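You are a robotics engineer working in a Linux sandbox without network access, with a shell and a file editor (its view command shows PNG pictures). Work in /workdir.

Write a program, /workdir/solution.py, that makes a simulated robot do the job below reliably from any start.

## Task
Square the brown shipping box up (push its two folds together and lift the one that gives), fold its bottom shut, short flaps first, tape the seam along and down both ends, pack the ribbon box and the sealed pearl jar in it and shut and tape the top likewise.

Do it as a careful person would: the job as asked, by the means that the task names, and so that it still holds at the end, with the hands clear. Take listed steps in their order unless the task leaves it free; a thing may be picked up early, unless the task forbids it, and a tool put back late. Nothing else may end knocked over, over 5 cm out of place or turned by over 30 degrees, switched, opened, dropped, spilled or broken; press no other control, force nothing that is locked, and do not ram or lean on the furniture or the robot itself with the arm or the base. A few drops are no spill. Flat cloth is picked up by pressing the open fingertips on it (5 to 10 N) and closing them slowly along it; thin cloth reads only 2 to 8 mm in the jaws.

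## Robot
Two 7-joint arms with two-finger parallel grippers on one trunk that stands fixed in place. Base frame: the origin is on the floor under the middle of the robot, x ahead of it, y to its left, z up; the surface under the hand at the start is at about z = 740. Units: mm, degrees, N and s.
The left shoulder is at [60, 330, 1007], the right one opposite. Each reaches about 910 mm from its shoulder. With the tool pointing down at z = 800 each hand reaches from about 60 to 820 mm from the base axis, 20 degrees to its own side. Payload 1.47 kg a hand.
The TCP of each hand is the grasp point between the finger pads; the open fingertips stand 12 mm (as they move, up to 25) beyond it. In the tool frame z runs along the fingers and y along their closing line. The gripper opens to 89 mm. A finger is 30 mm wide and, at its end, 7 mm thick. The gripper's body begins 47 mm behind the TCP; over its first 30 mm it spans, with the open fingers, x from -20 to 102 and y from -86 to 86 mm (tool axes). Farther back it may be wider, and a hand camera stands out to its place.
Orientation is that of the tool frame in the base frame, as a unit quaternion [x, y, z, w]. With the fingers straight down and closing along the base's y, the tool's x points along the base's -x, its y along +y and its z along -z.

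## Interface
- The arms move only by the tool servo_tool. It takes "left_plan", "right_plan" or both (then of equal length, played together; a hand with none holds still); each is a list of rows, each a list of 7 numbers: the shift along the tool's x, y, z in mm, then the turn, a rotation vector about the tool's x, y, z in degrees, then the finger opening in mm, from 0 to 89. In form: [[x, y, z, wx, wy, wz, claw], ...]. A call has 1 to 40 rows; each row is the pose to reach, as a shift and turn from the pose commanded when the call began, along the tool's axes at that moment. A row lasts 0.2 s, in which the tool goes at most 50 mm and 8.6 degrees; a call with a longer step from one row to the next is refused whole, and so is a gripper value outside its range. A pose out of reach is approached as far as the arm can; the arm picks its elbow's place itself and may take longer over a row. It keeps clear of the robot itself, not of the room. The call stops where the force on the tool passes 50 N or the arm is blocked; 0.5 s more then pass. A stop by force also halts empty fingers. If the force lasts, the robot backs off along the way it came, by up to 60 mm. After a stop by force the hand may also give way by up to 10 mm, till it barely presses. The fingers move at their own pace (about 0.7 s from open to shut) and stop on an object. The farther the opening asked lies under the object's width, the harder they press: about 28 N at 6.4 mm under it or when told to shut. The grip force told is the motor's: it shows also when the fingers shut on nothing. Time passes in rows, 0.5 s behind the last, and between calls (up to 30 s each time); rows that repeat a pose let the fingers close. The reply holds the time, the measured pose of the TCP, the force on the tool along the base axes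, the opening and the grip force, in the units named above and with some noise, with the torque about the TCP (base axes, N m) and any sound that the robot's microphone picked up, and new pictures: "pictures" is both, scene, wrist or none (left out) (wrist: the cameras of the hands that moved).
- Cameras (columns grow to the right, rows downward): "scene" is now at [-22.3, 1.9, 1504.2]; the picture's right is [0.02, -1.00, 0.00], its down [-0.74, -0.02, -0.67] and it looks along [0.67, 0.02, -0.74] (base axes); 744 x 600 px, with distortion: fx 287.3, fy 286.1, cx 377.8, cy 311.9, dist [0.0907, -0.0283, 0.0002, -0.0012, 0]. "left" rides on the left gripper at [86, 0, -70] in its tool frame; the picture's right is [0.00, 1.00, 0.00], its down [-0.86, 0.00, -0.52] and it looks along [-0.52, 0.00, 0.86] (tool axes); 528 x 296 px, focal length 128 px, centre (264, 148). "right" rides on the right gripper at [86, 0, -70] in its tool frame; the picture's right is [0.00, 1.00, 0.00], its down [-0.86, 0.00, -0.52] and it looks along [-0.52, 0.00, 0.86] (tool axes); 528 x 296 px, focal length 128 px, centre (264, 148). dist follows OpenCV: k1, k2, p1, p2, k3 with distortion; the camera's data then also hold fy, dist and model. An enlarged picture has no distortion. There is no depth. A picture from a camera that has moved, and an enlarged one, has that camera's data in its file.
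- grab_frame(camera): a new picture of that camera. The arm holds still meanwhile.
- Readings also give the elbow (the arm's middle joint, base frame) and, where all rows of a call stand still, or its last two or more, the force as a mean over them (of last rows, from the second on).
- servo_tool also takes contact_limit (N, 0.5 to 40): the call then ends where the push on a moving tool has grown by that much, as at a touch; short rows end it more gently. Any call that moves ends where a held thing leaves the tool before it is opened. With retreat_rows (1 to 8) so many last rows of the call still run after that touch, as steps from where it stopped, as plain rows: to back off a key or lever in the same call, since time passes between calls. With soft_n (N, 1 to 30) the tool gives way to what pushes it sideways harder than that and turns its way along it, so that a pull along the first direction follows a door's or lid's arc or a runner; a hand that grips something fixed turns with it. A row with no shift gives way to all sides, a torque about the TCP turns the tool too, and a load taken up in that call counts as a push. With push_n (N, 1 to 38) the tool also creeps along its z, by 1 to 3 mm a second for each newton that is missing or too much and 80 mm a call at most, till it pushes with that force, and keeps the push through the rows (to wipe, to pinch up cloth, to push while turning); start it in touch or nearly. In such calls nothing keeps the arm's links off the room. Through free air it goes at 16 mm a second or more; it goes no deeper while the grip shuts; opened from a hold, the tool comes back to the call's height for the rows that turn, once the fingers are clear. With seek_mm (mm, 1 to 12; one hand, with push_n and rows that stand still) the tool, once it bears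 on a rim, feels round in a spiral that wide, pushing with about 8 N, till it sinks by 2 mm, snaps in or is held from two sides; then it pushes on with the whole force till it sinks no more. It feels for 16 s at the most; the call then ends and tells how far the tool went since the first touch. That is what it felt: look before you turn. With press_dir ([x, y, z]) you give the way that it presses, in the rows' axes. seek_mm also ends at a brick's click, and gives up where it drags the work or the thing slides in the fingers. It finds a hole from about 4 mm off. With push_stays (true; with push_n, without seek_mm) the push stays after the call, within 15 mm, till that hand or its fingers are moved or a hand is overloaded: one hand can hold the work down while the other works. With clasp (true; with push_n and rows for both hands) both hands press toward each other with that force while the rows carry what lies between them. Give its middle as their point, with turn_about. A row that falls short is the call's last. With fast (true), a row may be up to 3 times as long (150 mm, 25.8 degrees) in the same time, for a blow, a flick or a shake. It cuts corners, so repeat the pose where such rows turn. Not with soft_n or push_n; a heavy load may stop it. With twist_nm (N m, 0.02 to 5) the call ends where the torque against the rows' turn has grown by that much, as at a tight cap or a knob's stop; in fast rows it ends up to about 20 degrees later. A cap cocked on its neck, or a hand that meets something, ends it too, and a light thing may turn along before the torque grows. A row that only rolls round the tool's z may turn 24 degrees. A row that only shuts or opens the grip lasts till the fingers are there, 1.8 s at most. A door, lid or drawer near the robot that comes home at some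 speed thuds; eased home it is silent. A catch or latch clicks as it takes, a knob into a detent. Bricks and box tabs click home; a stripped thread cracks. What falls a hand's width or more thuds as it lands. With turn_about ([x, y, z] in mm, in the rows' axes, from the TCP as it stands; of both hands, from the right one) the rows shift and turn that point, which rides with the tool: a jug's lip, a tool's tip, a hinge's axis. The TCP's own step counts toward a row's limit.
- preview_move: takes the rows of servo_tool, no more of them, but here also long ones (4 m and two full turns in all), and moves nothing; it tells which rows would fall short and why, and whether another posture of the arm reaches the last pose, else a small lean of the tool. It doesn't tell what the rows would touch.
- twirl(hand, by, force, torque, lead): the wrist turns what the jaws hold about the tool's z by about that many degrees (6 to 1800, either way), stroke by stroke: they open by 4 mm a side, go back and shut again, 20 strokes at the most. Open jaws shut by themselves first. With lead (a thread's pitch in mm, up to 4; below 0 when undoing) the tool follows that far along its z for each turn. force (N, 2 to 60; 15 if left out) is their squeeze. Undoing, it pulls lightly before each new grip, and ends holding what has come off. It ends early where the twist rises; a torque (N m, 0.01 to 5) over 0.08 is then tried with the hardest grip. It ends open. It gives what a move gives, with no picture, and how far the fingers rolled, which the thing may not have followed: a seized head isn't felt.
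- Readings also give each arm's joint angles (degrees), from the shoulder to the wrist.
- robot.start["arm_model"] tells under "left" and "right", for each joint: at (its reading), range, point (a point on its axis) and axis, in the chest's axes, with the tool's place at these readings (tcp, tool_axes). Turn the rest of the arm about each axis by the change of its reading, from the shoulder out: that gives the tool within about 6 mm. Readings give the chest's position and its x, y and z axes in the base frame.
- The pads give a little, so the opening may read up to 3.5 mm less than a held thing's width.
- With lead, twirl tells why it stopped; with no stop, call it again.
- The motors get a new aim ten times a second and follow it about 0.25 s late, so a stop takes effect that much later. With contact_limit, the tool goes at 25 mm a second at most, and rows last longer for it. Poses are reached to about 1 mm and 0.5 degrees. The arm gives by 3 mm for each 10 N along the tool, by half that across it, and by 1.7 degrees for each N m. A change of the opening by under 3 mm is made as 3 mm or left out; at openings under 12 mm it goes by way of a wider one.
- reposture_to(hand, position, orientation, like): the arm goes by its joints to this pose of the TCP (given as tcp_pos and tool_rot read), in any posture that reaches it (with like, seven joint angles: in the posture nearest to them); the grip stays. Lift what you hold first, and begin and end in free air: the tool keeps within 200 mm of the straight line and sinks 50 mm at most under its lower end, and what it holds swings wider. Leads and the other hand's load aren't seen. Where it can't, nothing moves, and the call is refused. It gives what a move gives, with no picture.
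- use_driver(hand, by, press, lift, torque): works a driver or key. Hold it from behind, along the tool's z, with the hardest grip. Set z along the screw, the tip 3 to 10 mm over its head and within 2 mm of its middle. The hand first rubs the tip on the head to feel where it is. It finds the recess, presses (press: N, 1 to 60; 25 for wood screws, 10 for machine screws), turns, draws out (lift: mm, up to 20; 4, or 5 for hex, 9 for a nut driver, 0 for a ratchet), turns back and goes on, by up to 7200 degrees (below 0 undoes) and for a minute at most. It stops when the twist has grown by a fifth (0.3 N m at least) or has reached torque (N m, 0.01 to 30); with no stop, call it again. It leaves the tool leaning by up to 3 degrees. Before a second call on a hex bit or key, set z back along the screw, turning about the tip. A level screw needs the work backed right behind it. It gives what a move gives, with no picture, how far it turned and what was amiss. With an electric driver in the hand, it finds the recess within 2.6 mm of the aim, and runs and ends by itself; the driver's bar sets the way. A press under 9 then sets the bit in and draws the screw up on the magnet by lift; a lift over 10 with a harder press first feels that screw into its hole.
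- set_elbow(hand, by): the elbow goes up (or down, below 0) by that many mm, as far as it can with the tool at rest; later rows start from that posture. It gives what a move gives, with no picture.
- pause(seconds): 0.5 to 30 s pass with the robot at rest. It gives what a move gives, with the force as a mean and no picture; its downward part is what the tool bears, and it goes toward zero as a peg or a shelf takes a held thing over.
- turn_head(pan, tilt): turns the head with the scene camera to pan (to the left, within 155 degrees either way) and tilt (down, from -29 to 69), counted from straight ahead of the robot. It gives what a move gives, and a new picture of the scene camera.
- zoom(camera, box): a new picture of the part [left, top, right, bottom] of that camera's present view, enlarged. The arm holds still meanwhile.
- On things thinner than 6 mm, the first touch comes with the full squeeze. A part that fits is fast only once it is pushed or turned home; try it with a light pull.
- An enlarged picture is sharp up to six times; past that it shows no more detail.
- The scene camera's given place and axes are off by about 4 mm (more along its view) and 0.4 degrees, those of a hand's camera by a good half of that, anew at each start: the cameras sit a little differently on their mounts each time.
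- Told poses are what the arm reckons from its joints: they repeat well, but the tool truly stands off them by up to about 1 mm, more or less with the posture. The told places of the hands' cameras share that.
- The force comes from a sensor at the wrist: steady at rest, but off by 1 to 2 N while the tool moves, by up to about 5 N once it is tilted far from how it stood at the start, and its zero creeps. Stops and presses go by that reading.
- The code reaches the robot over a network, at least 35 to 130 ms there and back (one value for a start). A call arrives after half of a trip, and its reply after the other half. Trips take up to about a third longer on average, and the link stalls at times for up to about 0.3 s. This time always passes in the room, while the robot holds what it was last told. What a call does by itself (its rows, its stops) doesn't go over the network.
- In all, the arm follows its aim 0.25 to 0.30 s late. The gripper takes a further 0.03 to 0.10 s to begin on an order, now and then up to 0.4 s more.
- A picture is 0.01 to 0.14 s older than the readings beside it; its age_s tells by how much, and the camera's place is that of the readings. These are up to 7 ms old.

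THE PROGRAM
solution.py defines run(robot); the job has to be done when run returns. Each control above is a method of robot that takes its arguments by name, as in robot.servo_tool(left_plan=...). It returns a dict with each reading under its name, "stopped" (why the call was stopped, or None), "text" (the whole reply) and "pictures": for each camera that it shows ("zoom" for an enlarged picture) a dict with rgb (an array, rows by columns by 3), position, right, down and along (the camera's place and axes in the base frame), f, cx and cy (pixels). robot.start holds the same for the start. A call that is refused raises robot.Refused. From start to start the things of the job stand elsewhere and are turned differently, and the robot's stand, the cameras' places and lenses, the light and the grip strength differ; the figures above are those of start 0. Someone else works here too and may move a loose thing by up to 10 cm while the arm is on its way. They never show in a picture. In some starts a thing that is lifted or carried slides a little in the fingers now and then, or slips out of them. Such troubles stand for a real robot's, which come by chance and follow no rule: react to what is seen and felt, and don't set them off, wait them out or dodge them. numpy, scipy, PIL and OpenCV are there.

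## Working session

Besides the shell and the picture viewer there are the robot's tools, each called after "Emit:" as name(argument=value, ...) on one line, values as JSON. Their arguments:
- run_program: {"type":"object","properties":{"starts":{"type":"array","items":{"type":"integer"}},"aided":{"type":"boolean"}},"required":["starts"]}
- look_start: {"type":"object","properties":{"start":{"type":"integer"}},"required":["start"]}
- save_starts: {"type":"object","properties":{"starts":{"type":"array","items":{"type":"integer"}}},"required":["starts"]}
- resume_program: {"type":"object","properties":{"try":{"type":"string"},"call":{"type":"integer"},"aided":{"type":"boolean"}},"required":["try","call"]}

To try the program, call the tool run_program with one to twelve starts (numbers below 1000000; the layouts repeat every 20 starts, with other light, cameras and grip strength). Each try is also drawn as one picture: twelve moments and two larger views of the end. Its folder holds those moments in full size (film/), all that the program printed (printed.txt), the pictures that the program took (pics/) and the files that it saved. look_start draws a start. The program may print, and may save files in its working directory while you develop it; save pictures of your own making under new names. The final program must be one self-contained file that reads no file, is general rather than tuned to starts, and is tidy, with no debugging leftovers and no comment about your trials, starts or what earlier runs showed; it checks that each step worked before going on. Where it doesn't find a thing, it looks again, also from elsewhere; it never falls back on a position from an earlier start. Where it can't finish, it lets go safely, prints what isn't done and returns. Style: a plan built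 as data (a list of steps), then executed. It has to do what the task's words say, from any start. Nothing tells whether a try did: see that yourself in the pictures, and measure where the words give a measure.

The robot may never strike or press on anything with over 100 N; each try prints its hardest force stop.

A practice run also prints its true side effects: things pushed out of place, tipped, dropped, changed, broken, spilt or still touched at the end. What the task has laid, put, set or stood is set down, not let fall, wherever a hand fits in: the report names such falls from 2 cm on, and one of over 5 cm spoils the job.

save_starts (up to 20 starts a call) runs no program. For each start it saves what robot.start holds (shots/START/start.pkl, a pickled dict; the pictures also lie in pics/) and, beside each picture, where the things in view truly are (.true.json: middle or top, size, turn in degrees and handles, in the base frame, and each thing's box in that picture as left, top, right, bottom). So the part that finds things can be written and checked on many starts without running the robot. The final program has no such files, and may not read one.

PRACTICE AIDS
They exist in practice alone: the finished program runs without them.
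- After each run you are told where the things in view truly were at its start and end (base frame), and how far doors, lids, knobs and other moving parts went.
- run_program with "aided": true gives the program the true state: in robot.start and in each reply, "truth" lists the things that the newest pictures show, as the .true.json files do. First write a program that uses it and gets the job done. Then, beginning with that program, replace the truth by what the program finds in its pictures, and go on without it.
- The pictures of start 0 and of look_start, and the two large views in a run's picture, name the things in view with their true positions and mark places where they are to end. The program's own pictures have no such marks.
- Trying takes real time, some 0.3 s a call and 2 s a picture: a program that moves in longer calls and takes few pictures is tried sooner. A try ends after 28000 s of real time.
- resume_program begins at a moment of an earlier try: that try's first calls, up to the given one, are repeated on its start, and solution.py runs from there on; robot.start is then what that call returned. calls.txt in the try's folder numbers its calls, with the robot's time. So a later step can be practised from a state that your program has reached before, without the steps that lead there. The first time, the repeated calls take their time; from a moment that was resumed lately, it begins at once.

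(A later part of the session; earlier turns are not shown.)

```bash
cd /workdir; wc -l src/*.py; cat src/build.sh; cat src/acts.py
```

```text
  391 src/acts.py
  127 src/bench.py
   99 src/devx.py
  285 src/eyes.py
   91 src/geo.py
  137 src/hooks.py
  321 src/job.py
  123 src/rig.py
    8 src/tail.py
   18 src/x1.py
   23 src/x2.py
   25 src/x3.py
 1648 total
#!/bin/bash
# build.sh            -> final program
# build.sh dev 'STEPS=3' [state.pkl] -> with dev hooks
cd /workdir/src; cat geo.py rig.py eyes.py acts.py bench.py job.py > /workdir/solution.py
if [ "$1" = dev ]; then cat hooks.py >> /workdir/solution.py; echo "$2" >> /workdir/solution.py
  if [ -n "$3" ]; then python3 -c "import sys,zlib,base64; print('RESUME =',repr(base64.b64encode(zlib.compress(open(sys.argv[1],'rb').read())).decode()))" /workdir/$3 >> /workdir/solution.py; fi
fi
python3 -m py_compile /workdir/solution.py && echo ok


# ---------------------------------------------------------------- handling the box
# A box frame lies on the table under the box's middle, x ahead and y to the left. Standing, x runs along the seam.

def drag(rig, way):
    """Press the flat box with both hands and slide it along its way."""
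    bias = spot(0, 0, 0, -yaw_of(blend(way[0], way[-1], 0.5)))

    def hands(F, heights):
        return {side: F @ bias @ placed(leaning(-sign * Y, 10, X), (0, 0, TIP[2]), vec(0, sign * 90, heights[side])) for side, sign in SIDES.items()}

    rig.approach(hands(way[0], dict.fromkeys(SIDES, 130)))
    rig.go(hands(way[0], dict.fromkeys(SIDES, 25)))
    heights = {}
    for side in SIDES:
        if not rig.feel({side: hands(way[0], {"left": -3, "right": -3})[side]}, 3.0):
            raise Failed("the flat box was not felt")
        heights[side] = carry(rig.at(side), (0, 0, TIP[2]))[2] - TABLE - 1.0
    rig.work([hands(F, heights) for F in way], 8, 3)
    rig.go(hands(way[-1], dict.fromkeys(SIDES, 120)))


def square(rig, F, line):
    """Push the flat box's folds together, lift the right one, bend the tube past square and lay it on a short wall."""
    def finger(side, tilt, y, z):
        sign = SIDES[side]
        return F @ placed(leaning(-sign * Y, tilt, X), (0, sign * TIP[1], TIP[2]), vec(line, y, z))

    def folds(left, right, low, lift):
        return {"left": finger("left", 15, 170 - left, low["left"]), "right": finger("right", 30, right - 170, low["right"] + lift)}

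    def corners(angle, rise, tilts):
        (c, s), (c2, s2) = cs(rise), cs(angle - rise)
        return {"left": finger("left", tilts[0], 200 * c - 30, 200 * s + 3.5),
                "right": finger("right", tilts[1], -140 * c2 - 30, 140 * s2 + 4)}

    def level(angle):
        c, s = cs(angle)
        return np.degrees(np.arctan2(140 * s, 200 + 140 * c))

    def pinched(angle):
        return corners(angle, level(angle) * min(1, (angle - 30) / 40), vec(15, 30) + vec(40, 25) * np.clip((angle - 40) / 60, 0, 1))

    rig.approach(folds(-12, -12, dict.fromkeys(SIDES, 130), 0))
    rig.go(folds(-12, -12, dict.fromkeys(SIDES, 15), 0))
    low = {}
    for side in SIDES:
        if not rig.feel({side: folds(-12, -12, dict.fromkeys(SIDES, -8), 0)[side]}, 2.5, 1.0):
            raise Failed("the table was not felt beside the fold")
        low[side] = carry(rig.at(side), (0, SIDES[side] * TIP[1], TIP[2]))[2] - TABLE + {"left": 0.3, "right": 3.0}[side]
    rig.work([folds(-12, -12, low, 0), folds(3, 3, low, 1)], 2)
    rig.work([folds(4, 7, low, 20), folds(10, 19, low, 28)], 2)
    rig.work([corners(35, 2, (15, 30))] + [pinched(angle) for angle in range(40, 139, 7)], 10, 7)
    rig.work([pinched(angle) for angle in (128, 120, 112)]
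             + [corners(112 - 12 * k, level(112) + (92 - level(112)) * k, (55 - 10 * k, 55 - 8 * k)) for k in np.linspace(0, 1, 8)], 10, 7)
    across = F[:3, 1]
    rig.work(rig.offset(left=45 * across + 10 * UP, right=-25 * across + 12 * UP), 5)
    rig.go(rig.offset(left=40 * UP, right=-20 * across + 130 * UP))


def cramped(B):
    """Whether an arm would have to fold too far to clasp the box with its wrist toward the robot."""
    return carry(B, block([-107], (-320, 320), [0]))[:, 0].min() < 265


def roll(rig, start, height, goal, new_height, way, hold_at):
    """Clasp the long walls and take the box to the goal, close over the table, turning it a quarter ahead (way = 1), back (-1) or not (0)."""
    wrists = unit(UP - way * X)

    def clasp(half):
        axes = {side: aim(-sign * Y * cs(30)[0] - wrists * cs(30)[1], X + way * UP) for side, sign in SIDES.items()}
        return {side: placed(R, (0, np.sign(R[:, 1] @ wrists) * TIP[1], TIP[2]), hold_at + SIDES[side] * half * Y) for side, R in axes.items()}

    def body(k, clear):
        c, s = cs(90 * abs(way) * k)
        return blend(start, goal, k) @ pose((0, 0, height * c + new_height * s + clear), turn(Y, 90 * way * k))

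    rig.approach(within(body(0, 140), clasp(135)))
    rig.go(within(body(0, 0), clasp(115)))
    free = rig.force("left") - rig.force("right")
    rig.work(within(body(0, 0), clasp(80)), 6)
    for half in range(74, 59, -2):
        rig.work(within(body(0, 0), clasp(half)), 2)
        if (rig.force("left") - rig.force("right") - free) @ start[:3, 1] > 13:
            break
    else:
        raise Failed("the box was not felt between the hands")
    rig.work([within(body(k, 14), clasp(half)) for k in np.linspace(0, 1, 13)] + [within(body(1, 9), clasp(half))], 14, 5)
    rig.feel(within(body(1, -12), clasp(half)), 2.5, 1.5)
    across = goal[:3, 1]
    rig.work(rig.offset(left=30 * across, right=-30 * across), 5)
    rig.go([rig.offset(left=50 * across + 70 * UP, right=-50 * across + 70 * UP), PARK])


def on_flap(R, hinge, inward, angle, radius, face):
    """Shut fingers with axes R against a flap's outer (face = 1) or inner (-1) face; at 90 degrees the flap is shut."""
    c, s = cs(angle)
    along, normal = inward * s + UP * c, face * (UP * s - inward * c)
    corners = np.array([TIP * (i, j, 1) for i in (-1, 1) for j in (-1, 1)]) @ R.T
    leading = corners[np.argsort(-face * corners @ inward)[:2]].mean(0)
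    return pose(hinge + radius * along + normal * (CARD / 2 + leading @ normal - (corners @ normal).min()) - leading, R)


def crease(rig, hands, first, bend, last):
    """Bend two flaps with a hand each, from the angle `first` to `bend`, and let them spring back."""
    rig.go(hands(first), 15)
    free = {side: rig.force(side) for side in SIDES}
    rig.work([hands(angle) for angle in np.linspace(first, bend, int(abs(bend - first) / 10) + 2)], hold=4)
    felt = min(np.linalg.norm(rig.force(side) - free[side]) for side in SIDES)
    rig.work([hands(angle) for angle in np.linspace(bend, last, 9)], 9)
    rig.go(rig.offset(left=90 * UP, right=90 * UP))
    if felt < 1.5:
        raise Failed("a flap was not felt")


def fold_short(rig, B, top):
    """Fold both short flaps far in, so that they spring back to about level. The wrists lean apart, each to its own side."""
    def hands(angle):
        tilt, radius = np.interp(angle, (100, 160), (16, 3)), np.interp(angle, (0, 75, 165), (48, 38, 44))
        return {side: B @ on_flap(turn(X, -7 * sign) @ leaning(-sign * X, tilt, sign * X), vec(sign * LONG / 2, 0, top - 6), -sign * X, angle, radius, 1)
                for side, sign in SIDES.items()}

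    between = {"right": pose((400, B[1, 3] - 220, 1110), aim(-UP, Y))}
    rig.approach([between, {side: shifted(T, 70 * UP) for side, T in hands(-20).items()}])
    try:
        crease(rig, hands, -20, 171, 55)
    finally:
        rig.go([rig.offset(left=20 * UP, right=20 * UP), between])


def fold_long(rig, B, top, first):
    """Crease both long flaps shut, taking them from `first` degrees; they spring half open again."""
    def hands(angle):
        return {side: B @ on_flap(leaning(-sign * Y, max(40, 5 - angle), X), vec(0, sign * SHORT / 2, top - 2), -sign * Y, angle, 50, 1)
                for side, sign in SIDES.items()}

    wide = {side: shifted(T, SIDES[side] * 30 * B[:3, 1]) for side, T in hands(first).items()}
    rig.approach({side: shifted(T, 90 * UP) for side, T in wide.items()})
    rig.go(wide)
    crease(rig, hands, first, 96, 25)


def flare_long(rig, B, top):
    """Bend both long flaps outward, so that a hand fits into the box."""
    def hands(angle):
        return {side: B @ on_flap(leaning(-sign * Y, 12, X), vec(0, sign * SHORT / 2, top - 2), -sign * Y, angle, 52, -1)
                for side, sign in SIDES.items()}

    rig.approach({side: shifted(T, 80 * UP) for side, T in hands(14).items()})
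    crease(rig, hands, 14, -118, -40)


def raise_long(rig, B, top, first):
    """Squeeze the flared long flaps upright by their edges; pushing under them would lift the box."""
    def hands(angle, wide=0, high=0):
        c, s = cs(angle)
        return {side: B @ placed(leaning(-sign * Y, 25, X), (0, sign * 12, 2), vec(0, sign * (SHORT / 2 - FLAP * s + wide), top - 2 + FLAP * c + high))
                for side, sign in SIDES.items()}

    rig.approach(hands(first, 25, 110))
    rig.go(hands(first, 25))
    rig.work([hands(angle) for angle in np.linspace(first, 35, 7)], 5)
    rig.work(hands(-30, 10, 15), 8)
    rig.go(rig.offset(left=60 * UP, right=60 * UP))


# ---------------------------------------------------------------- handling the wares
# A ware's frame lies on the table under its middle, x along its length; `place` is that frame in the box's.

WARES = {
    "ribbon box": dict(width=48, grip=pose((-13, 0, 54), leaning(X, 5, X)), place=pose((18, -5, 4), turn(UP, 90) @ turn(X, -15)) @ pose((0, -24, 0))),
    "pearl jar": dict(width=53, grip=pose((0, 0, 72), aim(-UP, X)), place=spot(-18, -6, 5, 52)),
}


def set_down(rig, name, hand):
    """Lower the held ware until it stands, with the hand at about this pose, and let go."""
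    rig.go({"right": shifted(hand, 60 * UP)}, 15)
    if not (rig.feel({"right": shifted(hand, 25 * UP)}, 4.0, 4.0) or rig.feel({"right": shifted(hand, -10 * UP)}, 2.0, 1.5)):
        raise Failed(f"the {name} was not felt to stand")
    if not rig.holds("right", WARES[name]["width"]):
        raise Failed(f"the {name} has slipped out")
    rig.grip("right", WARES[name]["width"] + 7)
    rig.go(rig.offset(right=200 * UP), 12)


# ---------------------------------------------------------------- handling the tape gun
# The gun's frame: on the roller's axis, x from the handle to the roller, z up as it lies. It tapes toward its -y.

GUN_AXIS, HANDLE, ROLLER = 29.0, 22.0, 12.0
GUN_GRIP = pose((-184, 30.5, 2), leaning(X, 9, X))
TAIL, START_LEAN, END_LEAN = 55.0, 3.0, 52.0


class Gun:
    """The tape gun in the left hand; `grip` is the hand's pose in the gun's frame."""

    def __init__(self, rig, eyes):
        self.rig, self.eyes, self.grip, self.slip, self.weights = rig, eyes, GUN_GRIP, np.zeros(4), {}
        rig.grip("left", 0)
        if not self.held():
            raise Failed("the gun's handle is not between the fingers")
        self.width = rig.width("left")
        self.seen, share = eyes.wrist("left").fit(lambda offset: self.hub(offset, GUN_GRIP), (0, 0, 0), (3, 3, 3))
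        if share < 0.7 or np.abs(self.seen).max() > 12:
            raise Failed("the gun does not lie right in the hand")

    def held(self):
        return self.rig.holds("left", HANDLE)

    def pried(self):
        return self.rig.width("left") > self.width + 1.2

    def hub(self, offset, grip):
        return {"red": [carry(self.rig.at("left") @ pose(offset) @ np.linalg.inv(grip), HUB)]}

    def check_grip(self):
        """See from the hub of its roll how the gun has slid and turned between the fingers."""
        def grip(slip):
            return pose(GUN_GRIP[:3, 3] - vec(slip[0], 0, slip[1]), turn(Y, -slip[2]) @ GUN_GRIP[:3, :3])

        def model(slip):
            return self.hub(self.seen + slip[3] * Y, grip(slip))

        view = self.eyes.wrist("left")
        self.slip = climb(lambda slip: view.match(model(slip))[0] - 30 * slip[1] ** 2, self.slip, (3, 2, 3, 3))
        agreeing, area = view.match(model(self.slip))
        if not self.held() or agreeing < 0.6 * area:
            raise Failed("the gun has slipped")
        self.grip = grip(self.slip)

    def on_nose(self, G, angle):
        """The hand's pose with the gun raised from its place G on its nose, which slides on the table."""
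        c, s = cs(angle)
        hand = pose((0, 0, G[2, 3] + GUN_AXIS * (c - 1) + 14 * s), G[:3, :3] @ turn(Y, angle)) @ self.grip
        hand[:2, 3] = (G @ self.grip)[:2, 3] - G[:2, 0] * angle / 60 * np.clip(G[0, 3] - 600, 0, 100)
        return hand

    def taping(self, B, s, z, lean):
        """The hand's pose with the roller over the seam at s, at height z, and the handle leaning ahead."""
        return B @ pose((s, 0, z), turn(Y, lean) @ np.column_stack([-UP, -X, Y])) @ self.grip

    def push(self, B, lean):
        """The force with which the box pushes the roller, along the seam and up."""
        k = (lean - START_LEAN) / (END_LEAN - START_LEAN)
        return (self.rig.force("left") - (1 - k) * self.weights[START_LEAN] - k * self.weights[END_LEAN]) @ B[:3, [0, 2]]

    def bring(self, G, B, top):
        """Raise the gun on its nose, as it would turn in the fingers if lifted level, and take it to the box's near end."""
        def ready(aside, lean=START_LEAN + 4):
            return shifted(self.taping(B, -LONG / 2 - 26, top - TAIL, lean), aside * (B[:3, 1] + 0.07 * UP))

        self.rig.work([{"left": self.on_nose(G, angle)} for angle in range(6, 61, 6)], 12)
        self.check_grip()
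        self.rig.go([{"left": shifted(self.on_nose(G, 60), 30 * UP)}, {"left": ready(150)}], 20, 6)
        for lean in (END_LEAN, START_LEAN):
            self.rig.go({"left": ready(150, lean)}, 20, 6, 4)
            self.weights[lean] = self.rig.force("left")
        self.check_grip()
        if np.any(np.abs(self.slip[[0, 2]]) > (14, 14)):
            raise Failed("the gun has slid in the fingers")
        self.rig.confirm()
        self.rig.go({"left": ready(0)}, 20, 6)
        self.check_grip()
        self.rig.go({"left": ready(0)})

    def put_back(self, G, top):
        """Set the gun on its nose and lay it down at G."""
        rig = self.rig
        self.check_grip()
        lift = max(0, TABLE + top + 40 - (rig.at("left") @ np.linalg.inv(self.grip))[2, 3])
        way = [shifted(rig.aimed["left"], lift * UP), shifted(rig.aimed["left"], lift * UP + Y * np.clip(210 - rig.aimed["left"][1, 3], 0, 150))]
        rig.go([{"left": T} for T in (*way, shifted(self.on_nose(G, 60), 90 * UP))], 20, 6)
        self.check_grip()
        rig.go({"left": shifted(self.on_nose(G, 60), 14 * UP)}, 15)
        rig.feel({"left": shifted(self.on_nose(G, 60), -10 * UP)}, 1.5)
        rig.work([{"left": self.on_nose(G, angle)} for angle in range(60, -1, -6)], 10)
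        rig.grip("left", 54)
        rig.go(rig.offset(left=100 * UP))


def slide_gun(rig, way):
    """Press the left fingers on the gun's hub and slide that through these points."""
    def hand(point, height):
        return {"left": placed(leaning(-Y, 12, Y), (0, 0, 23), point + height * UP)}

    rig.go([{"left": pose(PARK["left"][:3, 3], aim(-UP, Y))}, hand(way[0], 190), hand(way[0], 50)], claw={"left": 50})
    if not rig.feel(hand(way[0], -10), 3.0):
        raise Failed("the gun was not felt under the fingers")
    height = (rig.at("left") - hand(way[0], 0)["left"])[2, 3]
    if height > 12:
        raise Failed("the fingers met something over the gun")
    rig.work([hand(point, height - 3) for point in way])
    rig.go(rig.offset(left=150 * UP))


def press_seam(rig, B, top, s):
    """Hold both long flaps down with the right hand, a finger on either side of the seam."""
    def hand(height):
        return {"right": B @ pose((s, 0, top + 19 + height), aim(-UP, X))}

    rig.go([hand(100), hand(65)], claw={"right": 86})
    free = rig.force("right")[2]
    rig.work(hand(22), 5, hold=0)
    rig.work(hand(0), 4, claw={"right": 66})
    depth = 0
    while (push := rig.force("right")[2] - free) < 18:
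        depth += np.clip((20 - push) / 3, 1, 4)
        if depth > 26:
            raise Failed("the flaps were not felt under the hand")
        rig.work(hand(-depth), 2)


def release_seam(rig, B):
    rig.work(rig.offset(right=50 * UP), 10, claw={"right": 80})
    rig.go(rig.offset(right=20 * UP - 170 * B[:3, 1]))


def tape_seam(rig, gun, B, top):
    """Roll tape up the near wall, along the seam and down the far wall, and cut it there."""
    end, shift = LONG / 2 + CARD / 2, vec(-18, 0)

    def hand(s, z, lean):
        return {"left": gun.taping(B, s + shift[0], top + z + shift[1], lean)}

    def settle(s, z, lean, normal, force):
        """Press the roller on the card with about that force, or with as much as the grip bears."""
        for _ in range(14):
            push = gun.push(B, lean)
            excess = push @ normal - force
            if push[0] < -5 and normal[1]:
                raise Failed("the roller is caught")
            if abs(excess) < 0.15 * force or (-0.4 * force < excess < 0 and gun.pried()):
                return
            shift[:] += np.multiply(normal, np.clip(excess * (1.0 if normal[0] else 0.3), -3, 3))
            rig.work(hand(s, z, lean), 2)
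        raise Failed("the roller does not bear on the box")

    def round_edge(s, z, lean, force):
        """Follow the far edge by feel, until the roller is on the wall under it. Gives how far it has sunk."""
        level, slope = rig.at("left")[2, 3], 0
        for _ in range(24):
            push = gun.push(B, lean)
            size = np.linalg.norm(push)
            slope = np.clip(np.degrees(np.arctan2(*push)) + 10 if size > 2.5 else slope + 20, 0, 100)
            along, down = cs(slope)
            shift[:] += 3 * vec(along, -down) + vec(2 * down, along) * np.clip(0.3 * (size - force), -1.5, 1.5)
            rig.work(hand(s, z, lean), 4)
            if (sunk := level - rig.at("left")[2, 3]) > ROLLER + 2:
                return sunk
        raise Failed("the box's far edge was not felt")

    def follow_slip(s, z, lean):
        height = hand(s, z, lean)["left"][2, 3]
        gun.check_grip()
        shift[1] += height - hand(s, z, lean)["left"][2, 3]

    press_seam(rig, B, top, 25)
    rig.work(hand(-end, -TAIL, START_LEAN))
    settle(-end, -TAIL, START_LEAN, (-1, 0), 6)
    rig.work(hand(-end, ROLLER + 7, START_LEAN), 4)
    shift[:] = 0, 3
    for s in (-end + 7, -75, -55):
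        rig.work(hand(s, ROLLER, 0), 5)
        settle(s, ROLLER, 0, (0, 1), 11.5)
    release_seam(rig, B)
    for s, lean, force in ((-10, 5, 11), (35, 15, 10), (70, 32, 8.5), (end - 9, END_LEAN, 7)):
        rig.work(hand(s, ROLLER, lean), 5, 3)
        settle(s, ROLLER, lean, (0, 1), force)
        if s == 35:
            follow_slip(s, ROLLER, lean)
    rig.go(rig.offset(right=-80 * B[:3, 0]))
    press_seam(rig, B, top, -55)
    low = round_edge(s, ROLLER, END_LEAN, 7) - TAIL - 2
    rig.heard = ""
    for z, lower in ((ROLLER, low / 2), (low / 2, low)):
        settle(s, z, END_LEAN, (1, 0), 6.3)
        rig.work(hand(s, lower, END_LEAN), 4)
    unrolled = "rip" in rig.heard
    for lean in (47, 43, 39):
        rig.work(hand(s + 2, low, lean), 3, 2)
        if "snap" in rig.heard or gun.push(B, lean)[0] > 8 or gun.pried():
            break
    rig.work(hand(s + 28, low, 40), 4, 3)
    shift[1] = 0
    rig.go(hand(s + 28, 50, 25))
    release_seam(rig, B)
    rig.go(hand(40, 60, 5))
    if not unrolled:
        raise Failed("no tape was heard to unroll on the far wall")
```

```bash
cd /workdir; cat src/geo.py src/rig.py src/bench.py
```

```text
from contextlib import suppress

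import cv2
import numpy as np
from scipy.optimize import minimize
from scipy.spatial.transform import Rotation as Rot

X, Y, UP = np.eye(3)
SIDES = {"left": 1, "right": -1}


class Failed(Exception):
    """A step did not work."""


# ---------------------------------------------------------------- geometry

def vec(*values):
    return np.array(values, float)


def unit(v):
    return v / np.linalg.norm(v)


def cs(deg):
    return np.cos(np.radians(deg)), np.sin(np.radians(deg))


def turn(axis, deg):
    return Rot.from_rotvec(axis * np.radians(deg)).as_matrix()


def pose(p=(0, 0, 0), R=np.eye(3)):
    T = np.eye(4)
    T[:3, :3], T[:3, 3] = R, p
    return T


def spot(x, y, z, yaw):
    return pose((x, y, z), turn(UP, yaw))


def yaw_of(T):
    return np.degrees(np.arctan2(T[1, 0], T[0, 0]))


def carry(T, points):
    return np.asarray(points, float) @ T[:3, :3].T + T[:3, 3]


def shifted(T, d):
    return pose(T[:3, 3] + d, T[:3, :3])


def blend(A, B, k):
    w = Rot.from_matrix(A[:3, :3].T @ B[:3, :3]).as_rotvec()
    return pose(A[:3, 3] + k * (B[:3, 3] - A[:3, 3]), A[:3, :3] @ Rot.from_rotvec(k * w).as_matrix())


def gap(A, B):
    """Distance and angle between two poses."""
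    return np.linalg.norm(A[:3, 3] - B[:3, 3]), np.degrees(Rot.from_matrix(A[:3, :3].T @ B[:3, :3]).magnitude())


def aim(z, camera):
    """Tool axes with the fingers along z and the camera's side toward `camera`."""
    z = unit(z)
    y = unit(np.cross(z, camera))
    return np.column_stack([np.cross(y, z), y, z])


def leaning(toward, deg, camera):
    """Tool axes with the fingers pointing down and `deg` toward a level direction."""
    c, s = cs(deg)
    return aim(toward * s - UP * c, camera)


def unwound(A, B):
    """The way between two poses of a hand that points down, on which its camera never faces the robot."""
    return [A, pose((A[:3, 3] + B[:3, 3]) / 2, aim(-UP, vec(*cs((yaw_of(A) + yaw_of(B)) / 2), 0))), B]


def placed(R, local, point):
    """The pose with axes R whose own point `local` lies at `point`."""
    return pose(point - R @ local, R)


def within(T, poses):
    """Both hands' poses, given in the frame T, in the base frame."""
    return {side: T @ P for side, P in poses.items()}


# ---------------------------------------------------------------- the arms

TIP = vec(15, 6, 24.4)          # corner of the shut fingers, in the tool frame
PARK = {"left": pose((380, 400, 1130), aim(-UP, X)), "right": pose((380, -330, 1130), aim(-UP, X))}
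PARK_JOINTS = {"left": [-3, -27, -7, 117, -4, 90, -9], "right": [0, -28, 0, 118, 0, 90, 0]}
SHOULDER, WRIST = vec(60, 330, 1007), vec(0, 0, -220)      # the left shoulder; the wrist in the tool frame


class Rig:
    """Moves the two hands through poses given in the base frame."""

    def __init__(self, robot):
        self.robot = robot
        self.reply = robot.start
        self.aimed = {side: self.at(side) for side in SIDES}
        self.claw = {side: 89.0 for side in SIDES}
        self.heard = ""
        self.confirm = lambda: None

    def at(self, side):
        return pose(self.reply[side + "_tcp_pos"], Rot.from_quat(self.reply[side + "_tool_rot"]).as_matrix())

    def force(self, side):
        return vec(*self.reply[side + "_ft_force"])

    def width(self, side):
        return self.reply[side + "_gripper_width"]

    def holds(self, side, width):
        return abs(self.width(side) - width) < 7 and self.reply[side + "_grasp_force"] > 4

    def elbow_swing(self):
        """How far the left elbow stands beside the upright plane through its shoulder and wrist."""
        return (self.reply["left_elbow"] - SHOULDER) @ unit(np.cross(UP, carry(self.at("left"), WRIST) - SHOULDER))

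    def call(self, name, **arguments):
        try:
            reply = getattr(self.robot, name)(**arguments)
        except self.robot.Refused as refusal:
            raise Failed(f"{name} was refused: {refusal}") from refusal
        if "left_tcp_pos" in reply:
            self.reply = reply
        self.heard += "".join(line for line in reply["text"].splitlines() if line.startswith("heard"))
        return reply

    def rows(self, way, mm, deg, hold, claw=None):
        """Cut a way, which is one {side: pose} or a list of them, into even steps."""
        way = [way] if isinstance(way, dict) else way
        self.claw.update(claw or {})
        last = {side: self.aimed[side] for side in SIDES if side in (claw or {}) or any(side in w for w in way)}
        rows = []
        for poses in way:
            ahead = {**last, **poses}
            count = max(1, *(int(np.ceil(max(np.divide(gap(last[s], ahead[s]), (mm, deg))))) for s in last))
            rows += [{s: blend(last[s], ahead[s], (k + 1) / count) for s in last} for k in range(count)]
            last = ahead
        return rows + [last] * hold

    def play(self, rows, **options):
        """Gives why the rows were stopped, or None."""
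        for first in range(0, len(rows), 40):
            part, plans = rows[first:first + 40], {}
            for side in rows[0]:
                steps = [np.linalg.inv(self.aimed[side]) @ row[side] for row in part]
                plans[side + "_plan"] = [[*S[:3, 3].tolist(), *Rot.from_matrix(S[:3, :3]).as_rotvec(degrees=True).tolist(),
                                          float(self.claw[side])] for S in steps]
            stopped = self.call("servo_tool", **plans, **options)["stopped"]
            self.aimed.update({side: self.at(side) for side in SIDES} if stopped else part[-1])
            if stopped:
                return stopped
        return None

    def work(self, way, mm=8.0, deg=5.0, hold=2, claw=None):
        """Move in touch with something: the arms' give stays in the aim."""
        if stopped := self.play(self.rows(way, mm, deg, hold, claw)):
            raise Failed(stopped)

    def go(self, way, mm=30.0, deg=7.0, hold=1, claw=None):
        """Move through free air. The left arm goes in short calls and keeps its elbow up, off the wall and off the right arm."""
        rows = self.rows(way, mm, deg, hold, claw)
        for part in np.array_split(rows, 1 + len(rows) // 6 * ("left" in rows[0])):
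            if stopped := self.play(part):
                raise Failed(stopped)
            if "left" in rows[0] and abs(self.elbow_swing()) > 70:
                self.call("set_elbow", hand="left", by=150)
        for side in rows[0]:
            short = np.any(np.greater(gap(self.aimed[side], self.at(side)), (20, 6)))
            self.aimed[side] = self.at(side)
            if short:
                raise Failed(f"the {side} hand fell short of its place")

    def approach(self, way):
        """Bring shut fingers near the box, and make sure that it is still where it was seen."""
        self.go(way, claw=dict.fromkeys(SIDES, 0))
        self.confirm()

    def feel(self, way, force=2.0, mm=2.0):
        """Move slowly until something is touched; tells whether it was."""
        return bool(self.play(self.rows(way, mm, 2.0, 0), contact_limit=force))

    def grip(self, side, opening):
        self.work({}, hold=3, claw={side: opening})

    def offset(self, **shifts):
        return {side: shifted(self.aimed[side], d) for side, d in shifts.items()}

    def park(self):
        """Raise the hands, take them out of the camera's view and give the arms their usual posture."""
        if max(gap(self.at(side), PARK[side])[0] for side in SIDES) > 20:
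            self.work({side: shifted(T, UP * max(0, 1050 - T[2, 3])) for side, T in self.aimed.items()}, 30, 7, 0)
            self.aimed = {side: self.at(side) for side in SIDES}
            self.work(PARK, 30, 7, 1)
        for side in SIDES:
            if np.abs(vec(*self.reply[side + "_joint angles"]) - PARK_JOINTS[side]).max() > 20:
                self.reposture(side)
            self.aimed[side] = self.at(side)

    def reposture(self, side):
        self.call("reposture_to", hand=side, position=PARK[side][:3, 3].tolist(),
                  orientation=Rot.from_matrix(PARK[side][:3, :3]).as_quat().tolist(), like=PARK_JOINTS[side])
        self.aimed[side] = self.at(side)


# ---------------------------------------------------------------- making room
# A footprint is a set of points on the table; its clearance is their least distance from anything in the way.

def patch(x, y):
    return block(*(np.linspace(a, b, int((b - a) / 12) + 2) for a, b in (x, y)), [0])


FLAT = patch((-131, 131), (-171, 171))
PUSH_LANE = patch((-33, 33), (-330, 262))
ROLL_LANE = patch((-168, 168), (-78, 78))
OPEN_BOX = patch((-108, 108), (-136, 136))
FINGER_ROOM = np.vstack([patch((-15, 15), (-50, -35)), patch((-15, 15), (35, 50))])
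HAND_ROOM = np.vstack([patch((-30, 30), (-82, 82)), patch((-60, 105), (-25, 25))])
FOOTPRINTS = {"tape gun": np.vstack([drum(-104, 60, 54, [0]), block((12,), (-13, 50), [0]), block((-296,), (20, 42), [0]), block((-170,), (-3,), [0])]),
              "ribbon box": block((-50, 50), (-24, 24), [0]), "pearl jar": drum(0, 0, 27, [0])}


def cells(points):
    index = np.rint((points[..., :2] - AREA[0, 0, :2]) / CELL).astype(int)
    return np.clip(index, 0, np.array(AREA.shape[:2]) - 1)


def covered(*solids):
    mask = np.zeros(AREA.shape[:2], np.uint8)
    for solid in solids:
        cv2.fillConvexPoly(mask, cv2.convexHull(cells(solid)[:, ::-1].astype(np.int32)), 1)
    return mask > 0


def distances(taken):
    return cv2.distanceTransform((~taken).astype(np.uint8), cv2.DIST_L2, 5) * CELL


def clearance(room, footprint, T):
    return room[tuple(cells(carry(T, footprint)).T)].min()


class Bench:
    """The table: its near edge, what is fixed on it, and where the loose things lie."""

    def __init__(self, view, things):
        self.things = things
        self.edge, bare = chart(view)
        solids = [carry(T, solid) for name, T in things.items() for solids in THINGS[name]["parts"].values() for solid in solids]
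        solids += [carry(T, FOOTPRINTS[name] + (z - THINGS[name]["rest"]) * UP) for name, T in things.items() if name in FOOTPRINTS for z in (0, 30, 60)]
        known = cv2.dilate((view.level(view.outline(solids), AREA) > 0).astype(np.uint8), np.ones((5, 5), np.uint8)) > 0
        other = (~bare & ~known & (AREA[..., 0] > self.edge + 15)).astype(np.uint8)
        other = cv2.morphologyEx(other, cv2.MORPH_CLOSE, np.ones((3, 3), np.uint8))
        self.fixed = cv2.morphologyEx(other, cv2.MORPH_OPEN, np.ones((3, 3), np.uint8)) > 0
        ahead = self.fixed & (np.abs(AREA[..., 1] - 100) < 200) & (AREA[..., 0] > self.edge + 200)
        self.foot = AREA[ahead][:, 0].min(initial=AREA[-1, 0, 0])
        self.view, self.printed = view, cv2.dilate((view.colours["brown"] > -0.5).astype(np.uint8), np.ones((5, 5), np.uint8))

    def unprinted(self, view):
        """A later view of the head camera, in which the boxes printed on the leaflet do not count as card."""
        behind = view.outline([block((self.foot - 5, 3000), (-1500, 1500), [TABLE])]) > 0
        view.colours["card"][behind] = (view.colours["brown"] * self.view.level(1 - self.printed, view.rays()))[behind]
        return view

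    def taken(self, without=()):
        return self.fixed | covered(*(carry(T, FOOTPRINTS[name]) for name, T in self.things.items() if name in FOOTPRINTS and name not in without))

    def site(self, stance, y):
        """Where the box stands to be taped: the gun has to pass between it and the leaflet, and the arm before it."""
        x = np.clip(self.foot - (185 if stance == INVERTED else 220), self.edge + 115, 445)
        return spot(x, y, TABLE, -np.clip((425 - x) / 4, 0, 13))

    def grasp(self, name, W, box=None, without=()):
        """The ware's frame, turned for the roomiest grasp, and how much room the hand has."""
        low = distances(self.taken((name, *without)))
        tall = distances(self.fixed | covered(*([] if box is None else [carry(box, OPEN_BOX)])))
        outward = np.degrees(np.arctan2(W[1, 3] + 330, W[0, 3] - 60))
        twists = np.arange(-105, 106, 15) if name == "pearl jar" else (yaw_of(W) - outward) % 180 - vec(0, 180)
        options = []
        for twist in twists[np.abs(twists) < 125]:
            frame = spot(*W[:3, 3], outward + twist)
            hand = frame @ pose(WARES[name]["grip"][:3, 3])
            options.append((min(clearance(low, FINGER_ROOM, hand) + 5, clearance(tall, HAND_ROOM, hand), 25), -abs(twist), len(options), frame))
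        room, _, _, frame = max(options)
        return frame, room

    def slide(self, room, goal):
        """A free way for the flat box to the goal, as a list of frames, or None."""
        start = self.things["flat box"]
        least = min(10, clearance(room, FLAT, start))
        for dx, dy in sorted(block(range(-100, 61, 20), range(-80, 81, 20), [0])[:, :2].tolist(), key=np.linalg.norm):
            way = [shifted(blend(start, goal, k), vec(dx, dy, 0) * min(1, 3 * k, 3 - 3 * k)) for k in np.linspace(0, 1, 13)]
            if all(clearance(room, FLAT, F) >= least and F[0, 3] > min(start[0, 3], self.edge + 90) - 1 for F in way):
                return way
        return None

    def layout(self, without, inertia):
        """The flat box's way, the line of the push and the standing box's y, with those wares set aside; or None."""
        room, start = distances(self.taken(without)), self.things["flat box"]
        sites = {}
        for y in range(0, 141, 20):
            hands = [self.grasp(name, self.things[name], self.site(UPRIGHT, y), (*without, *list(WARES)[:k]))[1]
                     for k, name in enumerate(WARES) if name not in without]
            free = min(*(clearance(room, ROLL_LANE, self.site(stance, y)) for stance in (INVERTED, UPRIGHT)), *hands, 25)
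            if free >= 10:
                sites[y] = 4 * free - abs(y - 60) / 4
        options = []
        frames = [spot(x, y, TABLE, yaw) for x in np.arange(max(340, self.edge + 100), 521, 15) for y in range(-30, 211, 15) for yaw in range(-15, 16, 5)]
        for F in frames + [start] * bool(abs(yaw_of(start)) < 18 and start[0, 3] > self.edge + 90):
            flat = clearance(room, FLAT, F)
            for line in range(-40, 41, 20) if flat >= 10 else ():
                free = min(flat + 5, clearance(room, PUSH_LANE + line * X, F), 30)
                cost = gap(F, start)[0] / 10 + abs(yaw_of(F)) + abs(line) / 3 + abs(F[0, 3] - 430) / 10 + abs(F[1, 3] - 120) / 10 + inertia * (F is not start)
                if free >= 12 and carry(F, block([line], (-190, 190), [0]))[:, 0].min() > self.edge + 35:
                    options.append((cost - 4 * free, len(options), F, line))
        for _, _, F, line in sorted(options)[:60]:
            tube = F @ pose((0, -100, 0))
            ys = [y for y in sites if all(clearance(room, ROLL_LANE, blend(tube, self.site(INVERTED, y), k)) >= 10 for k in (0.3, 0.5, 0.7))]
            if ys and (way := [] if F is start else self.slide(room, F)) is not None:
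                return way, line, max(ys, key=sites.get)
        return None

    def lay_by(self, name, way, line, y):
        """The nearest place for a ware that is out of the way of all the work."""
        F = way[-1] if way else self.things["flat box"]
        needed = [carry(T, FLAT) for T in (*way, F, self.things["flat box"])] + [carry(F, PUSH_LANE + line * X), carry(self.site(UPRIGHT, y), 1.7 * OPEN_BOX)]
        room = distances(self.taken((name,)) | covered(*needed) | (AREA[..., 0] < self.edge))
        places = AREA[(AREA[..., 0] < 650) & (AREA[..., 1] < y - 100) & (AREA[..., 1] > -450)]
        worth = np.minimum(room[tuple(cells(places).T)], 85) - np.linalg.norm(places - self.things[name][:3, 3], axis=1) / 20
        return places[np.argmax(worth)]
```

```bash
cd /workdir; cat src/job.py
```

```text
# ---------------------------------------------------------------- the job

class Job:
    """What is known of the work, and its steps. A step that fails can be begun again."""

    def __init__(self, robot):
        self.rig = Rig(robot)
        self.eyes = Eyes(self.rig)
        self.bench = self.line = self.y = self.box = self.put_down = None
        self.lifted, self.gun_astray = set(), False
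        self.stance, self.meant, self.sealed, self.flaps = LYING, LYING, False, np.zeros(4)

    @property
    def top(self):
        return self.stance + RIM

    # ---- looking

    def seek(self, name, view=None):
        """Find a loose thing: in the head camera, else in the hands' cameras, else with the head turned."""
        where = (AREA[..., 0] > self.bench.edge) & ~self.bench.fixed if self.bench else AREA[..., 0] > 200
        for side in (None, *SIDES):
            if (T := find(self.eyes.wrist(side) if side else view or self.eyes.wide(), name, where)) is not None:
                return T
        for pan in (30, -30):
            self.eyes.turn(pan)
            T = find(self.eyes.zoom(AREA.reshape(-1, 3)), name, where)
            self.eyes.turn()
            if T is not None:
                return T
        raise Failed(f"the {name} is not to be seen")

    def close_look(self, side, name, T):
        """Find a thing again from the hand that hovers over it."""
        near = (np.linalg.norm(AREA - T[:3, 3], axis=2) < 260) & (AREA[..., 0] > self.bench.edge) & ~self.bench.fixed
        found = find(self.eyes.wrist(side), name, near)
        return self.seek(name) if found is None else found

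    def reach(self, side, name, grip, opening):
        """Bring the open fingers round a loose thing, watching on the way down that it stays put. Gives its frame."""
        rig, T, mark = self.rig, self.seek(name), THINGS[name]["mark"]
        for _ in range(4):
            hand = grip(T)
            for height in (160, 65):
                rig.go({side: shifted(hand, height * UP)}, claw={side: opening})
                now = self.close_look(side, name, T)
                if np.linalg.norm(carry(now, mark) - carry(T, mark)) > 14:
                    break
            else:
                if rig.feel({side: hand}, 4.0, 5.0):
                    raise Failed(f"the fingers met something at the {name}")
                return T
            T = now
            rig.go([{side: shifted(H, 160 * UP)} for H in unwound(hand, grip(T))])
        raise Failed(f"the {name} does not stay put")

    def box_view(self, B, half, height):
        return self.bench.unprinted(self.eyes.zoom(carry(B, block((-half, half), (-half, half), (0, height)))))

    def watch(self, solids, B):
        """Have the hands' next approach make sure that nobody has moved the box."""
        def model(shift):
            return parts_at({"card": solids}, B @ spot(*shift[:2], 0, shift[2]))

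        def confirm():
            view = self.box_view(B, 220, 150)
            shift, _ = view.fit(model, (0, 0, 0), (30, 30, 8))
            (before, area), (after, _) = view.match(model((0, 0, 0))), view.match(model(shift))
            if after - before > 0.05 * area:
                raise Failed("the box has been moved")

        self.rig.confirm = confirm

    def look_at_box(self):
        """Find the standing box; after a roll it may be in either stance."""
        self.rig.park()
        for half in (190, 330):
            view = self.box_view(self.box, half, 200)
            fits = [(fit, stance) for stance in {self.stance, self.meant} if (fit := find_box(view, self.box, stance, self.sealed, self.flaps))]
            if fits:
                (_, self.box, skew, flaps), self.stance = max(fits, key=lambda found: found[0][0])
                self.meant, self.flaps[2:] = self.stance, flaps[2:]
                if abs(skew) > 25:
                    raise Failed("the box is not square")
                return self.watch(box_solids(self.stance, self.sealed, skew, self.flaps), self.box)
        raise Failed("the box is not to be seen as it should stand")

    def lies_in_box(self, name):
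        """Look into the open box with the right hand's camera."""
        self.rig.go({"right": self.box @ pose((-80, 0, 290), aim(-UP, X))})
        inside = covered(carry(self.box, block((-LONG / 2, LONG / 2), (-SHORT / 2, SHORT / 2), [0])))
        view = self.eyes.wrist("right")
        view.colours["navy"] = -np.maximum(view.colours["brown"], 2 * view.colours["green"] - 1)     # the lid glares from above
        W = find(view, name, inside)
        return W is not None and inside[tuple(cells(W[:3, 3]))]

    # ---- steps

    def get_ready(self):
        rig = self.rig
        rig.go({side: shifted(rig.aimed[side], UP * max(0, 1090 - rig.aimed[side][2, 3])) for side in SIDES})
        for side in SIDES:
            rig.reposture(side)
        self.eyes.turn()
        self.eyes.wide()
        self.eyes.calibrate()

    def make_room(self):
        """Slide the flat box to where the hands have room at its folds; wares that leave none are set aside."""
        for attempt in range(7):
            self.rig.park()
            view = self.eyes.wide()
            self.bench = Bench(view, {name: self.seek(name, view) for name in THINGS})
            for aside in ((), *zip(WARES), tuple(WARES)):
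                if layout := self.bench.layout(aside, 25 + 15 * attempt):
                    break
            else:
                raise Failed("there is no room for the box")
            way, self.line, self.y = layout
            if aside:
                self.set_aside(aside[0], self.bench.lay_by(aside[0], *layout))
            elif way:
                self.watch(THINGS["flat box"]["parts"]["card"], way[0])
                drag(self.rig, [F for F in way if gap(F, way[0])[1] < 62])
            else:
                return
        raise Failed("the flat box does not come to its place")

    def square_up(self):
        if self.box is not None:
            with suppress(Failed):
                return self.look_at_box()
        self.make_room()
        F = self.bench.things["flat box"]
        if (F := find(self.box_view(F, 230, 0), "flat box", np.linalg.norm(AREA - F[:3, 3], axis=2) < 15)) is None:
            raise Failed("the flat box has been moved")
        self.watch(THINGS["flat box"]["parts"]["card"], F)
        self.box = F @ pose((0, -100, 0))
        square(self.rig, F, self.line)
        self.look_at_box()

    def move_box(self, goal, stance, way, hold_at):
        self.meant = stance
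        roll(self.rig, self.box, self.stance, goal, stance, way, vec(*hold_at))
        self.box = goal
        self.look_at_box()
        if self.stance != stance:
            raise Failed("the box has not turned")

    def turn_box(self, stance, way, hold_at):
        """Roll the box a quarter turn into that stance."""
        self.look_at_box()
        if self.stance != stance:
            site, self.flaps = self.bench.site(INVERTED, self.y), np.zeros(4)
            if way > 0 and cramped(self.box):
                self.move_box(site, self.stance, 0, (0, 0, 15))
            self.move_box(site, stance, way, hold_at)

    def bring_to_site(self):
        """Look at the box, and carry it to where it can be taped if it stands elsewhere."""
        self.look_at_box()
        site = self.bench.site(self.stance, self.y)
        x, y, _ = self.box[:3, 3] - site[:3, 3]
        if abs(x) > 14 or abs(y) > 30 or gap(self.box, site)[1] > 7:
            self.move_box(site, self.stance, 0, (0, 0, 25))

    def shut_short(self):
        self.look_at_box()
        fold_short(self.rig, self.box, self.top)
        self.flaps[:2] = 90

    def shut_long(self):
        self.look_at_box()
        if self.flaps[2:].min() < -22:
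            raise_long(self.rig, self.box, self.top, self.flaps[2:].min() - 5)
            self.flaps[2:] = 5
            self.look_at_box()
        fold_long(self.rig, self.box, self.top, -25)
        self.flaps[2:] = 48

    def open_wide(self):
        if self.flaps[2:].min() > -22:
            self.bring_to_site()
        else:
            self.look_at_box()
        flare_long(self.rig, self.box, self.top)
        self.flaps[2:] = -57
        self.look_at_box()
        if self.flaps[2:].max() > -38:
            raise Failed("the long flaps do not stay open")

    def pick_up(self, name, box=None):
        """Take hold of a ware with the right hand. Gives the hand's pose."""
        rig, ware = self.rig, WARES[name]
        self.bench.things[name] = self.reach("right", name, lambda W: self.bench.grasp(name, W, box)[0] @ ware["grip"], ware["width"] + 22)
        hand = rig.aimed["right"]
        rig.grip("right", ware["width"] - 4)
        if not rig.holds("right", ware["width"]):
            raise Failed(f"the {name} is not between the fingers")
        self.lifted.add(name)
        self.put_down = lambda: self.deliver(name, hand, 230) if rig.holds("right", ware["width"]) else None
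        return hand

    def deliver(self, name, goal, height):
        """Take the held ware up, across at that height over the hand's goal, and set it down there."""
        rig = self.rig
        rig.go([rig.offset(right=UP * (goal[2, 3] + height - rig.aimed["right"][2, 3])), {"right": shifted(goal, height * UP)}], 25, 6)
        set_down(rig, name, goal)

    def set_aside(self, name, place):
        hand = self.pick_up(name)
        self.deliver(name, shifted(hand, place - self.bench.things[name][:3, 3]), 80)

    def pack(self, name):
        self.look_at_box()
        if not (name in self.lifted and self.lies_in_box(name)):
            self.rig.park()
            hand, goal = self.pick_up(name, self.box), self.box @ WARES[name]["place"] @ WARES[name]["grip"]
            self.rig.go([{"right": shifted(T, 215 * UP)} for T in unwound(hand, goal)], 25, 6)
            self.rig.confirm()
            set_down(self.rig, name, goal)
            if not self.lies_in_box(name):
                raise Failed(f"the {name} is not in the box")
        del self.bench.things[name]

    def tidy_gun(self):
        """If the gun has slipped out or could not be taken, slide it away from the box and back to its place."""
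        mark = THINGS["tape gun"]["mark"]
        for _ in range(3 * self.gun_astray):
            self.rig.park()
            hub, home = carry(self.seek("tape gun"), mark), carry(self.bench.things["tape gun"], mark)
            if np.linalg.norm(hub - home) < 35:
                self.gun_astray = False
                return
            if hub[1] < self.box[1, 3]:
                raise Failed("the gun lies beyond the box")
            slide_gun(self.rig, [hub, vec(hub[0], (hub[1] + home[1]) / 2, hub[2]), home])
        if self.gun_astray:
            raise Failed("the gun does not come back to its place")

    def seam_taped(self):
        self.look_at_box()
        return tape_contrast(self.box_view(self.box, 150, self.top), self.box, self.top) > 0.035

    def tape(self):
        if not (self.flaps.min() > 75 and self.seam_taped()):
            self.use_gun()
            if not self.seam_taped():
                raise Failed("the tape does not cover the seam")
        self.sealed = True

    def use_gun(self):
        rig, things, had_fallen = self.rig, self.bench.things, self.gun_astray
        self.tidy_gun()
        self.bring_to_site()
        self.gun_astray = True
        G = self.reach("left", "tape gun", lambda G: G @ GUN_GRIP, 54)
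        gun = Gun(rig, self.eyes)
        if not had_fallen:
            things["tape gun"] = G

        def put_down():
            if rig.aimed["right"][2, 3] < TABLE + self.top + 40:
                release_seam(rig, self.box)
            if gun.held():
                gun.put_back(things["tape gun"], self.top)
                self.gun_astray = False

        self.put_down = put_down
        gun.bring(G, self.box, self.top)
        tape_seam(rig, gun, self.box, self.top)
        self.flaps[2:] = 90
        put_down()

    def let_go(self):
        """Get the hands free and clear, whatever they were doing."""
        for release in (self.put_down, self.rig.park):
            self.rig.aimed = {side: self.rig.at(side) for side in SIDES}
            with suppress(Failed):
                release and release()
        self.put_down = None


PLAN = [
    ("get ready", Job.get_ready),
    ("square the box up", Job.square_up),
    ("stand it bottom up", Job.turn_box, INVERTED, 1, (-15, 0, 15)),
    ("fold the bottom's short flaps", Job.shut_short),
    ("fold the bottom's long flaps", Job.shut_long),
    ("tape the bottom", Job.tape),
    ("have the gun in its place", Job.tidy_gun),
    ("lay the box on its end", Job.turn_box, LYING, -1, (12, 0, 25)),
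    ("stand it upright", Job.turn_box, UPRIGHT, -1, (42, 0, 35)),
    ("open its top wide", Job.open_wide),
    ("pack the ribbon box", Job.pack, "ribbon box"),
    ("pack the pearl jar", Job.pack, "pearl jar"),
    ("fold the top's short flaps", Job.shut_short),
    ("fold the top's long flaps", Job.shut_long),
    ("tape the top", Job.tape),
    ("have the gun in its place", Job.tidy_gun),
]
ATTEMPTS = 6


def run(robot):
    job = Job(robot)
    for number, (title, step, *arguments) in enumerate(PLAN):
        for _ in range(ATTEMPTS):
            try:
                step(job, *arguments)
                job.put_down = None
                break
            except Failed as trouble:
                print(f"{title}: {trouble}")
                job.let_go()
        else:
            print("Not done:", "; ".join(title for title, *_ in PLAN[number:]))
            return
    print("The box is packed and taped.")
```

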